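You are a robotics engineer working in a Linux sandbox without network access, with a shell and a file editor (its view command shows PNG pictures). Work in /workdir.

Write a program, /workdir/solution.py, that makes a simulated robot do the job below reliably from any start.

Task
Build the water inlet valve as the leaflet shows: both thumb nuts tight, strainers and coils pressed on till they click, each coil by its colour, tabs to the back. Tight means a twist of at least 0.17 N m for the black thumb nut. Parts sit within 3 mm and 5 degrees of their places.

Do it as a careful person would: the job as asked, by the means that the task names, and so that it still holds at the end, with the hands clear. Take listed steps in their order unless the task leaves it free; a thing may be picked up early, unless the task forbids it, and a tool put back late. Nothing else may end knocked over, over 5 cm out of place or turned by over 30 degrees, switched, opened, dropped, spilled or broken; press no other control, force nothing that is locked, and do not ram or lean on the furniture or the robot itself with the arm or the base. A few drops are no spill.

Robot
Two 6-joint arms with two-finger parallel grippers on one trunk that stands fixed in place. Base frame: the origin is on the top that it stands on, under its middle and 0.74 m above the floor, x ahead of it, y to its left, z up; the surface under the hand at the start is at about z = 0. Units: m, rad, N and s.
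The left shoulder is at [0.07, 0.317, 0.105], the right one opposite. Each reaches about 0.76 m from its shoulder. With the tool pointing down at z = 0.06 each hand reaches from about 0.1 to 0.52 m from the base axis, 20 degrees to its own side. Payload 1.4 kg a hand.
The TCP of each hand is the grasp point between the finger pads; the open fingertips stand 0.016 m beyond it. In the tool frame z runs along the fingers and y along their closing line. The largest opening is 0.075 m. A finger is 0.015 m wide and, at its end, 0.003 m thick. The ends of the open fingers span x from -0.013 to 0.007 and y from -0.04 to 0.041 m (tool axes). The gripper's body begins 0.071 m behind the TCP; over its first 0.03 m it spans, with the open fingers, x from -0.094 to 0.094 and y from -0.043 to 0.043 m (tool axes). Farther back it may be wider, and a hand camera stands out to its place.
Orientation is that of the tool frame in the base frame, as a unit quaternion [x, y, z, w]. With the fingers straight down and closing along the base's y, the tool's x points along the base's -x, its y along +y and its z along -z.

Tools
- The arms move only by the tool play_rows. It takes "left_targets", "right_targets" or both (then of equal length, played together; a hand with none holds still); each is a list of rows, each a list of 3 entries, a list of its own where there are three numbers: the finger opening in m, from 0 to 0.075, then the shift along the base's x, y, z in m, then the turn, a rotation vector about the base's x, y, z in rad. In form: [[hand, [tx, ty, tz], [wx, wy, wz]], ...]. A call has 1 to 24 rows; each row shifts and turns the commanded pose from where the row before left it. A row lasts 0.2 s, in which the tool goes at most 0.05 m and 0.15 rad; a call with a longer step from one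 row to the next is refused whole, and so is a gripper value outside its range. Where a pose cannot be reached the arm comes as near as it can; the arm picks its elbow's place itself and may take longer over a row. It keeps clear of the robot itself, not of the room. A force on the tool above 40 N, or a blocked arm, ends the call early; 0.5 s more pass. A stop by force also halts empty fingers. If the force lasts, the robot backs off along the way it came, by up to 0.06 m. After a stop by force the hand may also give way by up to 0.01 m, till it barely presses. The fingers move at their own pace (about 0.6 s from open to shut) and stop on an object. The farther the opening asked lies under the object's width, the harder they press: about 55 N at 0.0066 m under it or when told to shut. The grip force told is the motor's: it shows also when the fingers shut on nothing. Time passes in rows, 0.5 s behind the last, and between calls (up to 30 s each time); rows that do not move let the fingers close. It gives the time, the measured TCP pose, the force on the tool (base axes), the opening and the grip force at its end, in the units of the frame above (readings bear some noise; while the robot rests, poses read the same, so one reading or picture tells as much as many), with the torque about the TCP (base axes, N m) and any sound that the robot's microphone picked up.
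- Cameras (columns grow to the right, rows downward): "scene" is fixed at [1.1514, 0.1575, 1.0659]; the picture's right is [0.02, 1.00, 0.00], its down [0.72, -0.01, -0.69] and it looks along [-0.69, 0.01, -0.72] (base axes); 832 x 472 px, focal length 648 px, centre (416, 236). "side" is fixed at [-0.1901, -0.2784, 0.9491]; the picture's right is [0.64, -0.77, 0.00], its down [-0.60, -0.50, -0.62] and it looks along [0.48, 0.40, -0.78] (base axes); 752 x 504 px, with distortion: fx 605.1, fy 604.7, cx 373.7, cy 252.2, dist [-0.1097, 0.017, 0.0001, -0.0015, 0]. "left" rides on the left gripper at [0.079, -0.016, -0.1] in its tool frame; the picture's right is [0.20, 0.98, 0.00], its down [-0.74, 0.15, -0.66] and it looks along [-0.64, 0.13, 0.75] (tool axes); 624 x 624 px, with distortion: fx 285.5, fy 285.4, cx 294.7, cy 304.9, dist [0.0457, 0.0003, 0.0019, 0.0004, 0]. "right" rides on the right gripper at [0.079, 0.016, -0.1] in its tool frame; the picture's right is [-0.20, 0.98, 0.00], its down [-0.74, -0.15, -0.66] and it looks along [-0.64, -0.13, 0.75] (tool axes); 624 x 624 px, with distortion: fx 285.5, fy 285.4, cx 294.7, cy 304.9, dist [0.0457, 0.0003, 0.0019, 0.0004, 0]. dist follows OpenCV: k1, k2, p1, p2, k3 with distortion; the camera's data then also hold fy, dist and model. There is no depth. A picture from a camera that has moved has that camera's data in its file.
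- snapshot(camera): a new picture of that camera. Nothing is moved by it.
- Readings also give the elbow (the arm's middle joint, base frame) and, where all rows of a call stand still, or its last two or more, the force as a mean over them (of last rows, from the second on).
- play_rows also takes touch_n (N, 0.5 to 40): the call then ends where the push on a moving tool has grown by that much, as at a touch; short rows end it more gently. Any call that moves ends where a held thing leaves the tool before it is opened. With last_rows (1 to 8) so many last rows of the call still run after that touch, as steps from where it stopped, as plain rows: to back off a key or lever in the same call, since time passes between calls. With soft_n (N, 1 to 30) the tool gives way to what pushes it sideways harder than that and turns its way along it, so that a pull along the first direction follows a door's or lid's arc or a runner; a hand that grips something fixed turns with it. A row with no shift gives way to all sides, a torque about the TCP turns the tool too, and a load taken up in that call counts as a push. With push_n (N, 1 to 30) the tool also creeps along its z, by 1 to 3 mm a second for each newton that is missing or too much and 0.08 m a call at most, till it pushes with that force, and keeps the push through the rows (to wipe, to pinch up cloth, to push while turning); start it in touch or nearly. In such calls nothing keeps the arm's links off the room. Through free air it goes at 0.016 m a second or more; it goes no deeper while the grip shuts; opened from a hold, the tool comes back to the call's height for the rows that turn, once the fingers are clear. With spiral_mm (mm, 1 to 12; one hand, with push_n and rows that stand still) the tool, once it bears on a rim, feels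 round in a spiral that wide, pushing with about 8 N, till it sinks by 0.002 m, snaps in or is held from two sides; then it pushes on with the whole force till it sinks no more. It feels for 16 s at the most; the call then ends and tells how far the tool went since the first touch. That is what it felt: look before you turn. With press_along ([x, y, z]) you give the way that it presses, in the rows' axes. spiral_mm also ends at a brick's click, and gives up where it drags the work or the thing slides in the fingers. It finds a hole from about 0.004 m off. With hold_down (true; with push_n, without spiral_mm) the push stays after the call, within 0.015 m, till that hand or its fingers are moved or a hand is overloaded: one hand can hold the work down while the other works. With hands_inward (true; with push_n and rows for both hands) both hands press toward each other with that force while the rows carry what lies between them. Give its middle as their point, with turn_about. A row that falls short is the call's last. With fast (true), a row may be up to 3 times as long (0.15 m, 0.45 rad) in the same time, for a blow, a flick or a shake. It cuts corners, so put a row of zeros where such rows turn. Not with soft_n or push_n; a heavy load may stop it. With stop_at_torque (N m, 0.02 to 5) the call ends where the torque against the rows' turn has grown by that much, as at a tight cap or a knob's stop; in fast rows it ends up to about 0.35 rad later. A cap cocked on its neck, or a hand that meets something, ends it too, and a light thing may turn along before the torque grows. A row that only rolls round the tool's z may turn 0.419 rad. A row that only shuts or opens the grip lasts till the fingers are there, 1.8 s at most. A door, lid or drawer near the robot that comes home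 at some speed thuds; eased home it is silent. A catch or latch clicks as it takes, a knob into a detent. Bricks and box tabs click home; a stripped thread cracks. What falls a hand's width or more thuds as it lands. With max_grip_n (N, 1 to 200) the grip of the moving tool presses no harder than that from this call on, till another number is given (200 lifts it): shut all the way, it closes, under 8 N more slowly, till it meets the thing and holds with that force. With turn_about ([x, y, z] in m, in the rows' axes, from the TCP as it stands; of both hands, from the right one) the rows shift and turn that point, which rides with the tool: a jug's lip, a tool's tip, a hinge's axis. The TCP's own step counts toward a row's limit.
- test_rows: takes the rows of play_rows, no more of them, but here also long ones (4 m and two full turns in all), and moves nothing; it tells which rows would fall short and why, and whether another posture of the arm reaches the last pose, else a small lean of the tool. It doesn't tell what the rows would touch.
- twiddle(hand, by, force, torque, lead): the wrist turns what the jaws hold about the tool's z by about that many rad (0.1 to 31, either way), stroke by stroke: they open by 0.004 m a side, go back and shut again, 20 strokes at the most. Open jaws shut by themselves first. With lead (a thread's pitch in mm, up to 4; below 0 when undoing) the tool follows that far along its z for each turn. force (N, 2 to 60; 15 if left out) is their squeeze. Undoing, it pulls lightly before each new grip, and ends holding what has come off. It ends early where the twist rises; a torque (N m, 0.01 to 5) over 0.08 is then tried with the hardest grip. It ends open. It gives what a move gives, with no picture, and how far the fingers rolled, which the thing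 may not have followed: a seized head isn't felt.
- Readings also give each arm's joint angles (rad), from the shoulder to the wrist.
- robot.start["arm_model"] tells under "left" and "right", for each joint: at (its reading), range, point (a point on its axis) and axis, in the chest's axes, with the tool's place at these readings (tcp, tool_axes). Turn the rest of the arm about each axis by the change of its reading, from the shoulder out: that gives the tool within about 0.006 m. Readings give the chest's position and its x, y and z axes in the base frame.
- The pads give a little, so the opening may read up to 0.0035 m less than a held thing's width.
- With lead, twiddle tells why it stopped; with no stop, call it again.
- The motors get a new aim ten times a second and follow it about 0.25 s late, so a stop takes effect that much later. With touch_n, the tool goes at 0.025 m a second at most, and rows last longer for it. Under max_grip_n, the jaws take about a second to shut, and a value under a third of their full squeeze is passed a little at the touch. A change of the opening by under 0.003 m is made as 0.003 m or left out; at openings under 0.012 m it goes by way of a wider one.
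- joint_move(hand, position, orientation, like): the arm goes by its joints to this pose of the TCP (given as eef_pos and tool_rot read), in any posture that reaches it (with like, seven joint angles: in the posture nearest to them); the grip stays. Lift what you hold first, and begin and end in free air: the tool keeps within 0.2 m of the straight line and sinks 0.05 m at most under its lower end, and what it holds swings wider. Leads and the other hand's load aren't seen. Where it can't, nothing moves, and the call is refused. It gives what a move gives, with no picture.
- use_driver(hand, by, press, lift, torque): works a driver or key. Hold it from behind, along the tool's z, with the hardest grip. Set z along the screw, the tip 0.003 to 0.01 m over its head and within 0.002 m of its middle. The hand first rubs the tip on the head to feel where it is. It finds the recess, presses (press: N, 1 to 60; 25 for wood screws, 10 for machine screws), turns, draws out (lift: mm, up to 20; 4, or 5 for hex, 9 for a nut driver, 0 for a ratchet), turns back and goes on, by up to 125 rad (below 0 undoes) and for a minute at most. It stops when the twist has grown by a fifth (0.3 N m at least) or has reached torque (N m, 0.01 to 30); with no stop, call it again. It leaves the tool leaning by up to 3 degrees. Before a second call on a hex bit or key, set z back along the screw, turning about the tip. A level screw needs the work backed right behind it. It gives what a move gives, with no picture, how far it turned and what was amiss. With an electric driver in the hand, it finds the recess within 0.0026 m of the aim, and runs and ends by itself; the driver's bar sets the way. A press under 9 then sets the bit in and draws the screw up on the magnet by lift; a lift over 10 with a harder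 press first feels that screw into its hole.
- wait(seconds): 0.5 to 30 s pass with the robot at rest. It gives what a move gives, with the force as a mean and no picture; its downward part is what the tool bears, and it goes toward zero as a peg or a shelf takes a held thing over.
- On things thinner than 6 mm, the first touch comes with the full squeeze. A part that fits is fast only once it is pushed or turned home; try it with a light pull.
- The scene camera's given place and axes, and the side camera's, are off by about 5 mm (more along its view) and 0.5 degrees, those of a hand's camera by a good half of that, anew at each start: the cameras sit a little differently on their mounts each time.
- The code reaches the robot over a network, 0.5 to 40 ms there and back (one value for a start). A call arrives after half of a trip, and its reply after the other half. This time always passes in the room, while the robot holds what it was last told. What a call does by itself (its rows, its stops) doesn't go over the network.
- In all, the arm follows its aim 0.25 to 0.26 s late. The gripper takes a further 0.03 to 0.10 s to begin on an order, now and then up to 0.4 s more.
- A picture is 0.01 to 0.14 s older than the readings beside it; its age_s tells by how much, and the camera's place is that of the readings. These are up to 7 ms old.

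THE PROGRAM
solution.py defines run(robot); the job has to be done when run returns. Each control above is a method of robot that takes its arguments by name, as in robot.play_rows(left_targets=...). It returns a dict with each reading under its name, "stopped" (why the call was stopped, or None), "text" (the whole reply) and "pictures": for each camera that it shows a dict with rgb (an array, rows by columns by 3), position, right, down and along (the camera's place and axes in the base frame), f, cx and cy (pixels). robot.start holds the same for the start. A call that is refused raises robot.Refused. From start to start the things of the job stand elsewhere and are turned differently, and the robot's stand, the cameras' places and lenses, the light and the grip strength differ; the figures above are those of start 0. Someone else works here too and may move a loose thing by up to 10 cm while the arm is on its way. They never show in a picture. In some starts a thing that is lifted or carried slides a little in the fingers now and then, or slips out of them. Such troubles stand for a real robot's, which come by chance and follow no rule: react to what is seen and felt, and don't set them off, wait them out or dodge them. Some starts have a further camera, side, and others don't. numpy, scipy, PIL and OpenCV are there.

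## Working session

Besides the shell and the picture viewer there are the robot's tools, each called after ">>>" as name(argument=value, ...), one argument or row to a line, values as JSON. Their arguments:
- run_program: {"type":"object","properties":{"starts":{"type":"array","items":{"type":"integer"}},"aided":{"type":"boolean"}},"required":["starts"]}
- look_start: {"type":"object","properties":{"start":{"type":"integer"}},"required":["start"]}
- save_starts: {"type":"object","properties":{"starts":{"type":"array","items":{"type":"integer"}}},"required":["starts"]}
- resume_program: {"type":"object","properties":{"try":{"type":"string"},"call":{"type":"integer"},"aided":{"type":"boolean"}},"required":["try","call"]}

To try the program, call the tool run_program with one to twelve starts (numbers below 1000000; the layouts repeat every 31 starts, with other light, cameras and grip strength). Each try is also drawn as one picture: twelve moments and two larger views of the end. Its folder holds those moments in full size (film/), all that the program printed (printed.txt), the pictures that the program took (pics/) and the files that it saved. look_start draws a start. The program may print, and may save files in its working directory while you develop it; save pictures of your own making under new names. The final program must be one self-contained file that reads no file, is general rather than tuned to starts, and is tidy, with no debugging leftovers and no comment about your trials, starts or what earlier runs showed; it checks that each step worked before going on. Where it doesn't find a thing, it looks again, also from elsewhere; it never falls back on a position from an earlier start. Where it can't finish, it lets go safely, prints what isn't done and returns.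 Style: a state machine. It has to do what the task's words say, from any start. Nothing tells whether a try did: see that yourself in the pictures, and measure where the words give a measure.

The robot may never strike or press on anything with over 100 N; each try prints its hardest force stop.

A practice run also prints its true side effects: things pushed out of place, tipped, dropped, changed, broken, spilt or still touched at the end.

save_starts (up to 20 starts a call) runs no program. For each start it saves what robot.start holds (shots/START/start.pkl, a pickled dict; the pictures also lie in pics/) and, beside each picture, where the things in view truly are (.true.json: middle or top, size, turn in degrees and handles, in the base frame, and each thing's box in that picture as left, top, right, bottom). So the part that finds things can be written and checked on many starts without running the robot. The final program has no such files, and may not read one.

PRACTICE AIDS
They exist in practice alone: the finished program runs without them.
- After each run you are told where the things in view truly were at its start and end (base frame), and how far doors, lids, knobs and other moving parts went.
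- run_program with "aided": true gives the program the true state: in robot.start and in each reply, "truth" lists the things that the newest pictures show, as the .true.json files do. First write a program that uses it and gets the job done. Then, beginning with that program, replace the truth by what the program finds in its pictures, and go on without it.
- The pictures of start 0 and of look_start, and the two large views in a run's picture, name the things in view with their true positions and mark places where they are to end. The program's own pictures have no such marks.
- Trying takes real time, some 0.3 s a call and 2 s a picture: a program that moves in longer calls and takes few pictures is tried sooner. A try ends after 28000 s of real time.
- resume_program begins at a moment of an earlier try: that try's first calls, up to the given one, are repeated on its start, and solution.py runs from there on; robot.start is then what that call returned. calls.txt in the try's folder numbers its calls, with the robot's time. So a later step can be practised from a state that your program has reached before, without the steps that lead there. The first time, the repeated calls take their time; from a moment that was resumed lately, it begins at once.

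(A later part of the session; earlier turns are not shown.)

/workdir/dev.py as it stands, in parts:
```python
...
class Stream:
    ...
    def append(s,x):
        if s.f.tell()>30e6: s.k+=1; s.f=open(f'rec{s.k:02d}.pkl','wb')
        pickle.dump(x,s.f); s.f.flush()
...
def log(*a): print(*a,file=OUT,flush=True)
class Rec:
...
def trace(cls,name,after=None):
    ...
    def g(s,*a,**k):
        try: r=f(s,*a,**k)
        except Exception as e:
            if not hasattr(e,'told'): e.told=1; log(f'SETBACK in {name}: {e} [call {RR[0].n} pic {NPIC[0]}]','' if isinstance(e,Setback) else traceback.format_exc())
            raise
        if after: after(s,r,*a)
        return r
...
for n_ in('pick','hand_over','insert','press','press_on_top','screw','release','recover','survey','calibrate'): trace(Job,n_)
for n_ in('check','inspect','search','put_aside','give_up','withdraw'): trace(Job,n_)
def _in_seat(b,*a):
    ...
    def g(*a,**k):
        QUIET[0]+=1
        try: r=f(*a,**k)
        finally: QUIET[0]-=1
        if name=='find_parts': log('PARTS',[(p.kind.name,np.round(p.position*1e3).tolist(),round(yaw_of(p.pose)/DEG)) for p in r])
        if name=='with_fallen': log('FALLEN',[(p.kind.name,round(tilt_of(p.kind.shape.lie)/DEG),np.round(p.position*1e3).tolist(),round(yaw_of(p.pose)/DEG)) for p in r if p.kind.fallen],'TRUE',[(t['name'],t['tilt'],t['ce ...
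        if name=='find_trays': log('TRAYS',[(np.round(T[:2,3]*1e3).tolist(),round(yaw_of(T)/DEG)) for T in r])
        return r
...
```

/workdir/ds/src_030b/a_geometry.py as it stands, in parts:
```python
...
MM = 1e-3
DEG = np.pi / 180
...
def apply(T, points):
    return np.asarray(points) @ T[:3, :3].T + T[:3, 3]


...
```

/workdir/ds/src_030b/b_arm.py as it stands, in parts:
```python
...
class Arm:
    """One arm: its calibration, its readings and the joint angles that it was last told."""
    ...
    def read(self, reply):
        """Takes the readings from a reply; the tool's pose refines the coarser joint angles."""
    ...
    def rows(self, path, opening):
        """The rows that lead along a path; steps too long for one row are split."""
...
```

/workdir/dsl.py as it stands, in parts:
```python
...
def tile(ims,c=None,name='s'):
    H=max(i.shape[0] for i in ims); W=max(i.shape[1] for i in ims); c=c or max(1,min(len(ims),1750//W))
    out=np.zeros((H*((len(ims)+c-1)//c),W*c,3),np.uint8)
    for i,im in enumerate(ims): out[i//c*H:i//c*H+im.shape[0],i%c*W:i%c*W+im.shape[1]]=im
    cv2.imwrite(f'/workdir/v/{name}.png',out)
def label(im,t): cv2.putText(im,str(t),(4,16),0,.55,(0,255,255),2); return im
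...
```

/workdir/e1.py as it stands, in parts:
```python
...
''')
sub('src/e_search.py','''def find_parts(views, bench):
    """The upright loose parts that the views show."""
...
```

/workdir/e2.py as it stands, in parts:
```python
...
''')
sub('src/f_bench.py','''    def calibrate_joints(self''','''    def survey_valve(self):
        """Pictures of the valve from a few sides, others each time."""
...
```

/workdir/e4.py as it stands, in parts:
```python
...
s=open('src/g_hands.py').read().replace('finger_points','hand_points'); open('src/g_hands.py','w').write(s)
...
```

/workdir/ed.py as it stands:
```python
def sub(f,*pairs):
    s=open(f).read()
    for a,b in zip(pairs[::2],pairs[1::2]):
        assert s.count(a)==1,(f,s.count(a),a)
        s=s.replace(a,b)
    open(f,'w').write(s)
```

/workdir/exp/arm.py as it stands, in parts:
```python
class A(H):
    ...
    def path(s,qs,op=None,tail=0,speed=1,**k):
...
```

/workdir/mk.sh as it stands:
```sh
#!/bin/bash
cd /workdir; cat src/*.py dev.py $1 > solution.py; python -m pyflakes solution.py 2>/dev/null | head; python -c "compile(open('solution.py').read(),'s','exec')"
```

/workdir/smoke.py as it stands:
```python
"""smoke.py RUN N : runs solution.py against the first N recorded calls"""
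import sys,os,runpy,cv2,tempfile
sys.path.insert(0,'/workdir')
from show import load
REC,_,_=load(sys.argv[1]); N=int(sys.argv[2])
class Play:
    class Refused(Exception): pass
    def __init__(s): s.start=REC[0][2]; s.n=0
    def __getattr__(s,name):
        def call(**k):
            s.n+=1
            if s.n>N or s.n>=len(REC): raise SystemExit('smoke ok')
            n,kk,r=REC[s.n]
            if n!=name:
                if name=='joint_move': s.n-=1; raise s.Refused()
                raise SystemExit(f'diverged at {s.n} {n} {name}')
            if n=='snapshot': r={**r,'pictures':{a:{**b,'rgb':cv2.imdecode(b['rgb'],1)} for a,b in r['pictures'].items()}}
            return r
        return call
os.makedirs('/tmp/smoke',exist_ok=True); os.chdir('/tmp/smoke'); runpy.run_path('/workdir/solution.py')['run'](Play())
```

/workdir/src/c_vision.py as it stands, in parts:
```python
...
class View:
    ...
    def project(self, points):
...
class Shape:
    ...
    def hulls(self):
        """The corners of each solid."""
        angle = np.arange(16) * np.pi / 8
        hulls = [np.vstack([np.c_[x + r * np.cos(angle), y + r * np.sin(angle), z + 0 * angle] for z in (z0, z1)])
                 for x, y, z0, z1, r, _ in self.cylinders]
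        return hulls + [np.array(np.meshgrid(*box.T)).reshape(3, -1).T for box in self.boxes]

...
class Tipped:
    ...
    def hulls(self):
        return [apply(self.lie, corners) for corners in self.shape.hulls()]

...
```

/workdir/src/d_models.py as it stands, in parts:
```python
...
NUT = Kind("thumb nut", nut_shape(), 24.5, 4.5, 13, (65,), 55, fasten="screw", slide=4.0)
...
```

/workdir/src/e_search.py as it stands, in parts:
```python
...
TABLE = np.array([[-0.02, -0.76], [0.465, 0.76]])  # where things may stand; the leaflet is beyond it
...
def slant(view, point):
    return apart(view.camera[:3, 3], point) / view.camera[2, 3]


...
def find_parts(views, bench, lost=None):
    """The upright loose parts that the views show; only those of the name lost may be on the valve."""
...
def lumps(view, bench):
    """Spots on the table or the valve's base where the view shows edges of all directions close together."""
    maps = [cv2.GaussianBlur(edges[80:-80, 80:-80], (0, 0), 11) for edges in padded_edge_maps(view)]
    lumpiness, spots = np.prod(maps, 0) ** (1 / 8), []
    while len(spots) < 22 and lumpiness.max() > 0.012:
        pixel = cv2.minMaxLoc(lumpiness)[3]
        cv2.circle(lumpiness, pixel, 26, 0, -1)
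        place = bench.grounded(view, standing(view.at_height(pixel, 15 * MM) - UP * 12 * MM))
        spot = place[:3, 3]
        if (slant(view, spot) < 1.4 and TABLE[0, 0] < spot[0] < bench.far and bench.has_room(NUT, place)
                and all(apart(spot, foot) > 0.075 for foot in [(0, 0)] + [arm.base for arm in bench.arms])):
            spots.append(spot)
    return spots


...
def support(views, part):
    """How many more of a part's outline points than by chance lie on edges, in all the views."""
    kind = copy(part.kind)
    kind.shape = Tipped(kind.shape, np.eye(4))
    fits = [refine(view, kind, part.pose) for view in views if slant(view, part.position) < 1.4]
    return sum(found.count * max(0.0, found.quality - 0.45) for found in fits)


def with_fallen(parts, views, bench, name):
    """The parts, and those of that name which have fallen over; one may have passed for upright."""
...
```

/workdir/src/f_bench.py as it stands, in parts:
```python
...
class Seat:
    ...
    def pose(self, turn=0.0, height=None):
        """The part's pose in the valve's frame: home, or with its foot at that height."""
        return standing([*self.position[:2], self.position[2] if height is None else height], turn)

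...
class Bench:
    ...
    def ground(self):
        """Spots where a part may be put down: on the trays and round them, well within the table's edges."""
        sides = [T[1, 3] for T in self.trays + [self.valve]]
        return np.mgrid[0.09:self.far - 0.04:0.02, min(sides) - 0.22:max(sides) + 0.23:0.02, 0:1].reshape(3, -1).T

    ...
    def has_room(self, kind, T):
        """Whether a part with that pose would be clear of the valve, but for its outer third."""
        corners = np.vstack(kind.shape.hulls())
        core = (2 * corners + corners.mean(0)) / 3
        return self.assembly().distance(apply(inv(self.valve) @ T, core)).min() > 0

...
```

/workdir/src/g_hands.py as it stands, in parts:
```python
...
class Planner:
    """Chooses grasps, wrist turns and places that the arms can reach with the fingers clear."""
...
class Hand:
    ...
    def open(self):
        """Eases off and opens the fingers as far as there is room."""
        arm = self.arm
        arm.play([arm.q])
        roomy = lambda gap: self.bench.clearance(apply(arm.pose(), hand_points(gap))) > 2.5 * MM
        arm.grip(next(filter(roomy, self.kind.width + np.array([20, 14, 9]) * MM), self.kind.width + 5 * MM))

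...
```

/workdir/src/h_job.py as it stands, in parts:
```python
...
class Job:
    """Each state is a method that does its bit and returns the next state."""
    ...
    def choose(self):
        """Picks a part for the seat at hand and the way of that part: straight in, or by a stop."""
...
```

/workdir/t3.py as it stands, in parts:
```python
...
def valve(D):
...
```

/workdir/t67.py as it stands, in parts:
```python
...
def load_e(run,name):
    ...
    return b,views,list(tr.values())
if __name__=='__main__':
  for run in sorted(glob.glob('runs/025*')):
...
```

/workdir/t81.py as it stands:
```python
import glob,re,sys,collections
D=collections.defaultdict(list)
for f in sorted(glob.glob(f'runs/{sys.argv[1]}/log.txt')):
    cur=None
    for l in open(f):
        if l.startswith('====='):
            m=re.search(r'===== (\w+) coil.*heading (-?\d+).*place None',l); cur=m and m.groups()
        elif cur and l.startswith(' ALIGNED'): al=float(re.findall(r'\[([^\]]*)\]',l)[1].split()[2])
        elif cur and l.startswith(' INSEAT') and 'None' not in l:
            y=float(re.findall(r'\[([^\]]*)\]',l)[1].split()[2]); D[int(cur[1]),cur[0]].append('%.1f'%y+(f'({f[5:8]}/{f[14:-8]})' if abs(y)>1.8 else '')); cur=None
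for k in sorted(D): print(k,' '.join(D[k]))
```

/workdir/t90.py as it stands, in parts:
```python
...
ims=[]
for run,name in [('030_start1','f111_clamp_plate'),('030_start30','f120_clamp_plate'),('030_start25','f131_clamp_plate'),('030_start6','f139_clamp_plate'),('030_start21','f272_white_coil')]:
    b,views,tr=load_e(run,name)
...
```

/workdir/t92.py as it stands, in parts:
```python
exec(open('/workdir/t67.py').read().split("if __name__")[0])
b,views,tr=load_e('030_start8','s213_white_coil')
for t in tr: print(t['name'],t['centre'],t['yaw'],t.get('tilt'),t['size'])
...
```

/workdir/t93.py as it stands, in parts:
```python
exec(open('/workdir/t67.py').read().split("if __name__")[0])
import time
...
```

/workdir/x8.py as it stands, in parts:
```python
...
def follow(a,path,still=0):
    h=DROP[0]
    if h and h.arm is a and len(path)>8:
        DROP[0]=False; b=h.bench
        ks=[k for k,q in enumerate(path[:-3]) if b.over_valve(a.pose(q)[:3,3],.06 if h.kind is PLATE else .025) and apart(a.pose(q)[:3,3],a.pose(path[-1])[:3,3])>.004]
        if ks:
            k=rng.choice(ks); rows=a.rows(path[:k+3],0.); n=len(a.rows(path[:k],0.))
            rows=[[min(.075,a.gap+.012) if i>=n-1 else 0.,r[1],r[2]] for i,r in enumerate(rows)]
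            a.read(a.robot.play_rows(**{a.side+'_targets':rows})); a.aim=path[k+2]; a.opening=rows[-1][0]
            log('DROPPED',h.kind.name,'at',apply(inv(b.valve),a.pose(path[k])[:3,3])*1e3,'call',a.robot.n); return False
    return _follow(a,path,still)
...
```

```bash
cd /workdir && sleep 500; cat t93.out; pgrep -f t93.py | wc -l
```

```text
71 of 80
BAD start21 s040_diaphragm n=2 6s true [([-47.0, 13.0, 40.0], 0), ([-31.0, 251.0, 11.0], 0), ([-55.0, 202.0, 11.0], 0)] found [([-54.0, 205.0, 4.0], 0, 47), ([-28.0, 254.0, 4.0], 0, 37)]
BAD start21 s211_white_coil n=2 13s true [([-53.0, -50.0, 26.0], 0)] found []
BAD start21 s235_white_coil n=3 20s true [([-53.0, -50.0, 26.0], 0)] found [([-172.0, -663.0, 2.0], 92, 13)]
BAD start21 s239_white_coil n=2 13s true [([-53.0, -50.0, 26.0], 0)] found [([-378.0, -645.0, 3.0], 90, 19)]
BAD start21 s242_white_coil n=2 13s true [([-53.0, -50.0, 26.0], 0)] found []
BAD start3 s097_red_coil n=2 17s true [([11.0, 74.0, 15.0], 0)] found [([10.0, 66.0, 8.0], 180, 42)]
BAD start3 s124_red_coil n=2 13s true [([299.0, -77.0, 15.0], 90)] found []
BAD start8 s134_red_coil n=3 21s true [([60.0, 74.0, 15.0], 0)] found [([62.0, 68.0, 2.0], 180, 65)]
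BAD start8 s185_white_coil n=3 19s true [([95.0, 300.0, 19.0], 180)] found []
0
```

```bash
cd /workdir && cat > t94.py <<'E'
exec(open('/workdir/t67.py').read().split("if __name__")[0])
ims=[]
for run,name,at in [('030_start3','s097_red_coil',(11,74)),('030_start8','s134_red_coil',(60,74)),('030_start3','s124_red_coil',(299,-77)),('030_start8','s185_white_coil',(95,300)),('030_start21','s235_white_coil',(-172,-663)),('030_start21','s239_white_coil',(-378,-645))]:
    b,views,tr=load_e(run,name); kn=name[5:].replace('_',' ')
    P=apply(b.valve,np.r_[at,15]*MM)
    up=find_parts(views,b,kn)
    print(run,name,P,[(p.position,support(views,p)) for p in up if p.kind.name==kn],[round(slant(v,P),2) for v in views])
    for v in views:
        x,y=np.clip(v.project(P).astype(int),70,554)
        ims.append(label(cv2.resize(np.ascontiguousarray(v.rgb[y-70:y+70,x-70:x+70,::-1]),None,fx=2,fy=2),name[:4]))
tile(ims,5)
E
python t94.py
```

```text
030_start3 s097_red_coil [0.341 0.14  0.015] [] [np.float64(0.59), np.float64(0.55)]
030_start8 s134_red_coil [ 0.253 -0.169  0.015] [] [np.float64(1.31), np.float64(0.29), np.float64(0.51)]
030_start3 s124_red_coil [0.019 0.092 0.015] [] [np.float64(0.87), np.float64(0.48)]
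030_start8 s185_white_coil [ 0.342 -0.378  0.015] [] [np.float64(2.03), np.float64(0.68), np.float64(1.35)]
030_start21 s235_white_coil [ 0.177 -0.456  0.015] [] [np.float64(0.14), np.float64(0.28), np.float64(0.45)]
030_start21 s239_white_coil [-0.029 -0.453  0.015] [] [np.float64(0.9), np.float64(1.33)]
```

View /workdir/v/s.png

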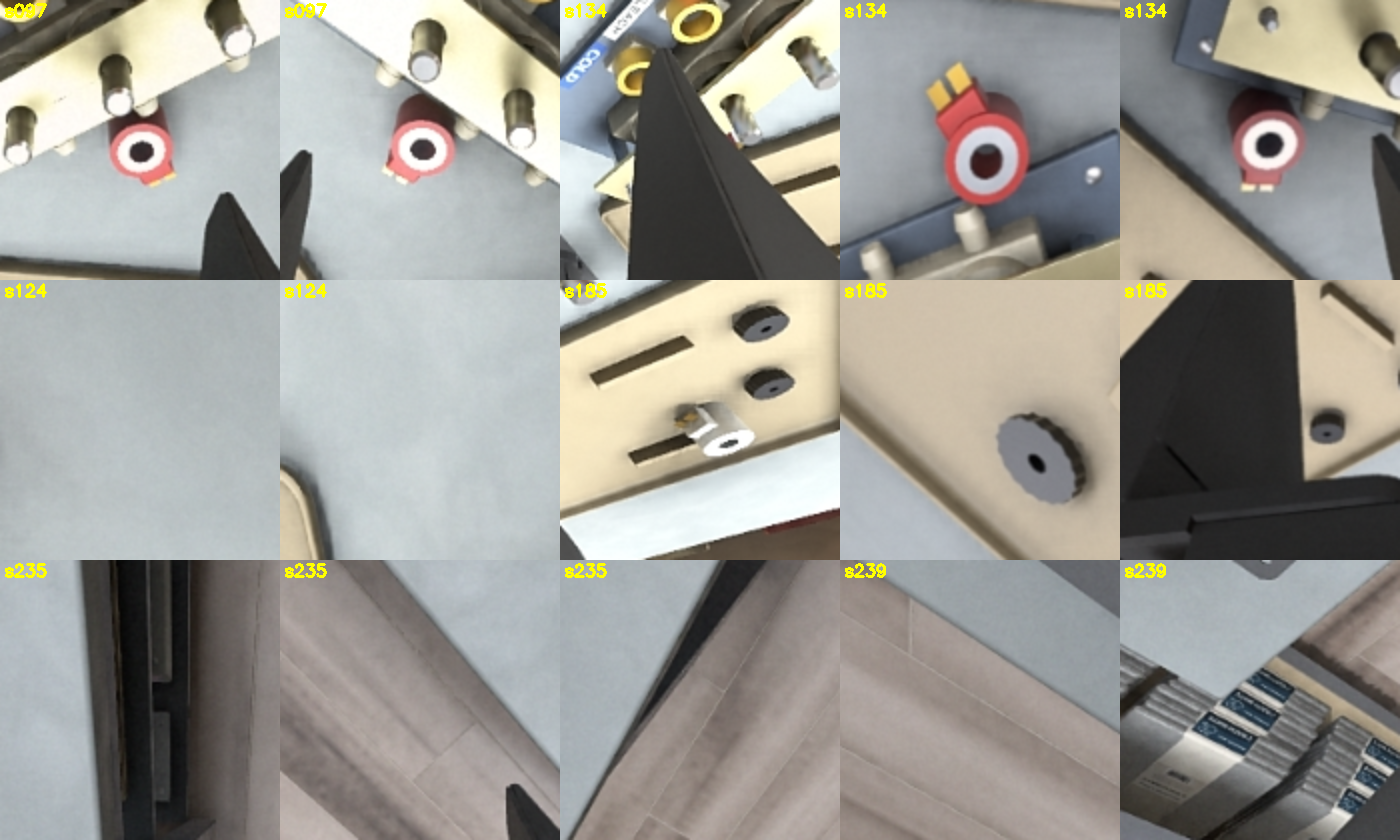

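```bash
cd /workdir && cat > e3.py <<'E'
from ed import sub
sub('src/f_bench.py','''        """Whether a part with that pose would be clear of the valve, but for its outer third."""
        corners = np.vstack(kind.shape.hulls())
''','''        """Whether the core of a part with that pose would be clear of the valve."""
        corners = kind.shape.hulls()[0]
''')
sub('src/e_search.py','''        if (slant(view, spot) < 1.4 and TABLE[0, 0] < spot[0] < bench.far and bench.has_room(NUT, place)
''','''        on_table = spot[0] < bench.far and np.linalg.norm(bench.ground() - spot, axis=1).min() < 0.11
        if (on_table and slant(view, spot) < 1.4 and bench.has_room(NUT, place)
''')
E
python e3.py; OMP_NUM_THREADS=1 python t93.py all 'runs/030_start3/s097*' 'runs/030_start8/s134*' 'runs/030_start21/s23[59]*' 'runs/030_start21/s[23]??_blue*' 'runs/030_start21/s187*'; cat t80.py; cat > t95.py <<'E'
exec(open('/workdir/t67.py').read().split("if __name__")[0])
import time
Arm.allows=lambda *a:True
for f in sys.argv[1:]:
    run,name=f.split('/')[1],os.path.basename(f)[:-4]; kn=name[5:].replace('_',' ')
    b,views,tr=load_e(run,name); views=views[:5]; b.parts=with_fallen(find_parts(views,b,kn),views,b,kn)
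    j=Job.__new__(Job); j.bench=b; j.planner=Planner(b); j.rounds=0; j.seat=[s for s in b.seats if s.kind.name==kn][0]; t0=time.time()
    try: s=j.choose(); g=j.hand.grasp; print(run,name,s.__name__,g.arm.side,g.heading/DEG,g.lean,g.spare,g.shallow,g.cost,j.place is None,time.time()-t0)
    except Setback as e: print(run,name,e)
E
python t95.py runs/030_*/f[0-9]*.pkl runs/030_start21/s279*  runs/030_start8/s213* runs/030_start8/s243*
```

```text
5 of 7
ok  start21 s187_white_coil n=2 16s true [([-53.0, -50.0, 26.0], 0)] found [([-58.0, -51.0, 13.0], 0, 74)]
BAD start21 s235_white_coil n=3 11s true [([-53.0, -50.0, 26.0], 0)] found []
BAD start21 s239_white_coil n=2 6s true [([-53.0, -50.0, 26.0], 0)] found []
ok  start21 s279_blue_coil n=2 13s true [([-12.0, -73.0, 16.0], 90)] found [([-10.0, -69.0, -0.0], 90, 42)]
ok  start21 s301_blue_coil n=22 118s true [([-12.0, -73.0, 16.0], 90)] found [([-10.0, -67.0, -0.0], 90, 105)]
ok  start3 s097_red_coil n=2 13s true [([11.0, 74.0, 15.0], 0)] found [([13.0, 70.0, 1.0], 0, 83)]
ok  start8 s134_red_coil n=3 20s true [([60.0, 74.0, 15.0], 0)] found [([61.0, 71.0, 2.0], 0, 105)]
__name__='x'; exec(open('/workdir/t67.py').read())
import time
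Planner.feasible=lambda *a,**k:True
for f in sys.argv[1:]:
    run,nm=f.split('/')[1],f.split('/')[2][:-4]; name=nm[5:].replace('_',' ')
    b,views,tr=load_e(run,nm)
    allp=eval([l for l in open(f'runs/{run}/log.txt') if l.startswith('PARTS')][0][6:])
    b.parts=[Part(next(k for k in KINDS if k.name==n),standing(np.array(p)*MM,y*DEG)) for n,p,y in allp if n!=name]
    r=with_fallen(find_parts(views,b),views,b,name); pl=Planner(b)
    for p in r:
        if p.kind.fallen:
            b.parts.append(p)
            t0=time.time(); g=pl.any_grasp(p); T=g and pl.staging(g,p,{})
            print(run,nm,p.position,round(yaw_of(p.pose)/DEG),g and (g.arm.side,round(g.heading/DEG),g.lean,round(g.cost,1),round(g.righted()[0]/DEG),g.righted()[1]),None if T is None else (T[:3,3],round(yaw_of(T)/DEG)),'%.0fs'%(time.time()-t0),flush=True)
030_start1 f111_clamp_plate drag right 0.0 0.3 -0.038 0.006500000000000001 0.10833102293524154 True 0.4076111316680908
030_start21 f272_white_coil pick left -62.0 0 0.02 0.0 0.5980724441282868 True 0.4428834915161133
030_start25 f131_clamp_plate drag left 0.0 0.3 -0.038 0.006500000000000001 0.09708306862417201 True 0.4232809543609619
030_start30 f120_clamp_plate drag right 0.0 0.3 -0.038 0.006500000000000001 0.12894402070831318 True 0.3958101272583008
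030_start6 f139_clamp_plate pick left 180.0 -0.23 0.011 0.0 6.156493302939951 False 0.526404619216919
030_start21 s279_blue_coil pick left 180.0 0 0.011 0.005 17.204665323875194 False 11.694746494293213
030_start8 s213_white_coil pick right 0.0 -0.69 0.011 0.0 11.219288031659378 False 3.5473392009735107
030_start8 s243_white_coil pick right 180.0 -0.6 0.02 0.005 26.337993765662606 False 8.351828336715698
```

```bash
cd /workdir && python - <<'E'
from ed import sub
sub('x8.py',"""            a.read(a.robot.play_rows(**{a.side+'_targets':rows})); a.aim""","""            if len(rows)>24: a.robot.play_rows(**{a.side+'_targets':rows[:-24]})
            a.read(a.robot.play_rows(**{a.side+'_targets':rows[-24:]})); a.aim""")
sub('dev.py',"for n_ in('check',","trace(Hand,'drag',lambda h,r,p:log(' DRAGGED',p.position*1e3,'to',h.arm.pose()[:3,3]*1e3))\nfor n_ in('drag','check',")
E
./mk.sh && python smoke.py 028_start52 130; ./mk.sh x8.py; cp -r src ds/src_031; python t81.py 2>&1 | tail -15
```

```text
Traceback (most recent call last):
  File "/workdir/t81.py", line 3, in <module>
    for f in sorted(glob.glob(f'runs/{sys.argv[1]}/log.txt')):
                                      ~~~~~~~~^^^
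IndexError: list index out of rangesmoke ok
```

```bash
cd /workdir && python t81.py '02*' | tail -15
```

```text
(-90, 'red') -0.0 -0.1 0.1 -0.2 0.1 0.3 -0.1 0.3
(-90, 'white') 0.2 -0.3 -0.2 -0.2 0.3 0.5 -0.2 -0.6 0.4 -0.2 0.4 0.0 0.5 0.2 -0.2
(-75, 'red') 0.2
(-62, 'blue') 0.3 0.0 0.3 0.1 0.0
(-62, 'red') 0.3 0.0
(62, 'blue') 0.1 -6.0(028/53)
(62, 'red') -0.3
(75, 'blue') -0.2 -0.3
(75, 'white') -0.7
(90, 'blue') 0.7 0.8 0.4 0.6 0.3 0.7 0.5 0.2 -0.3 0.2
(90, 'red') 0.1 0.4 0.5 0.3 0.2
(90, 'white') -0.9 -0.5 -0.4 0.5 0.1 1.9(028/59)
(105, 'blue') -0.1
(105, 'red') 0.3 1.4
(118, 'blue') 5.3(028/19)
```

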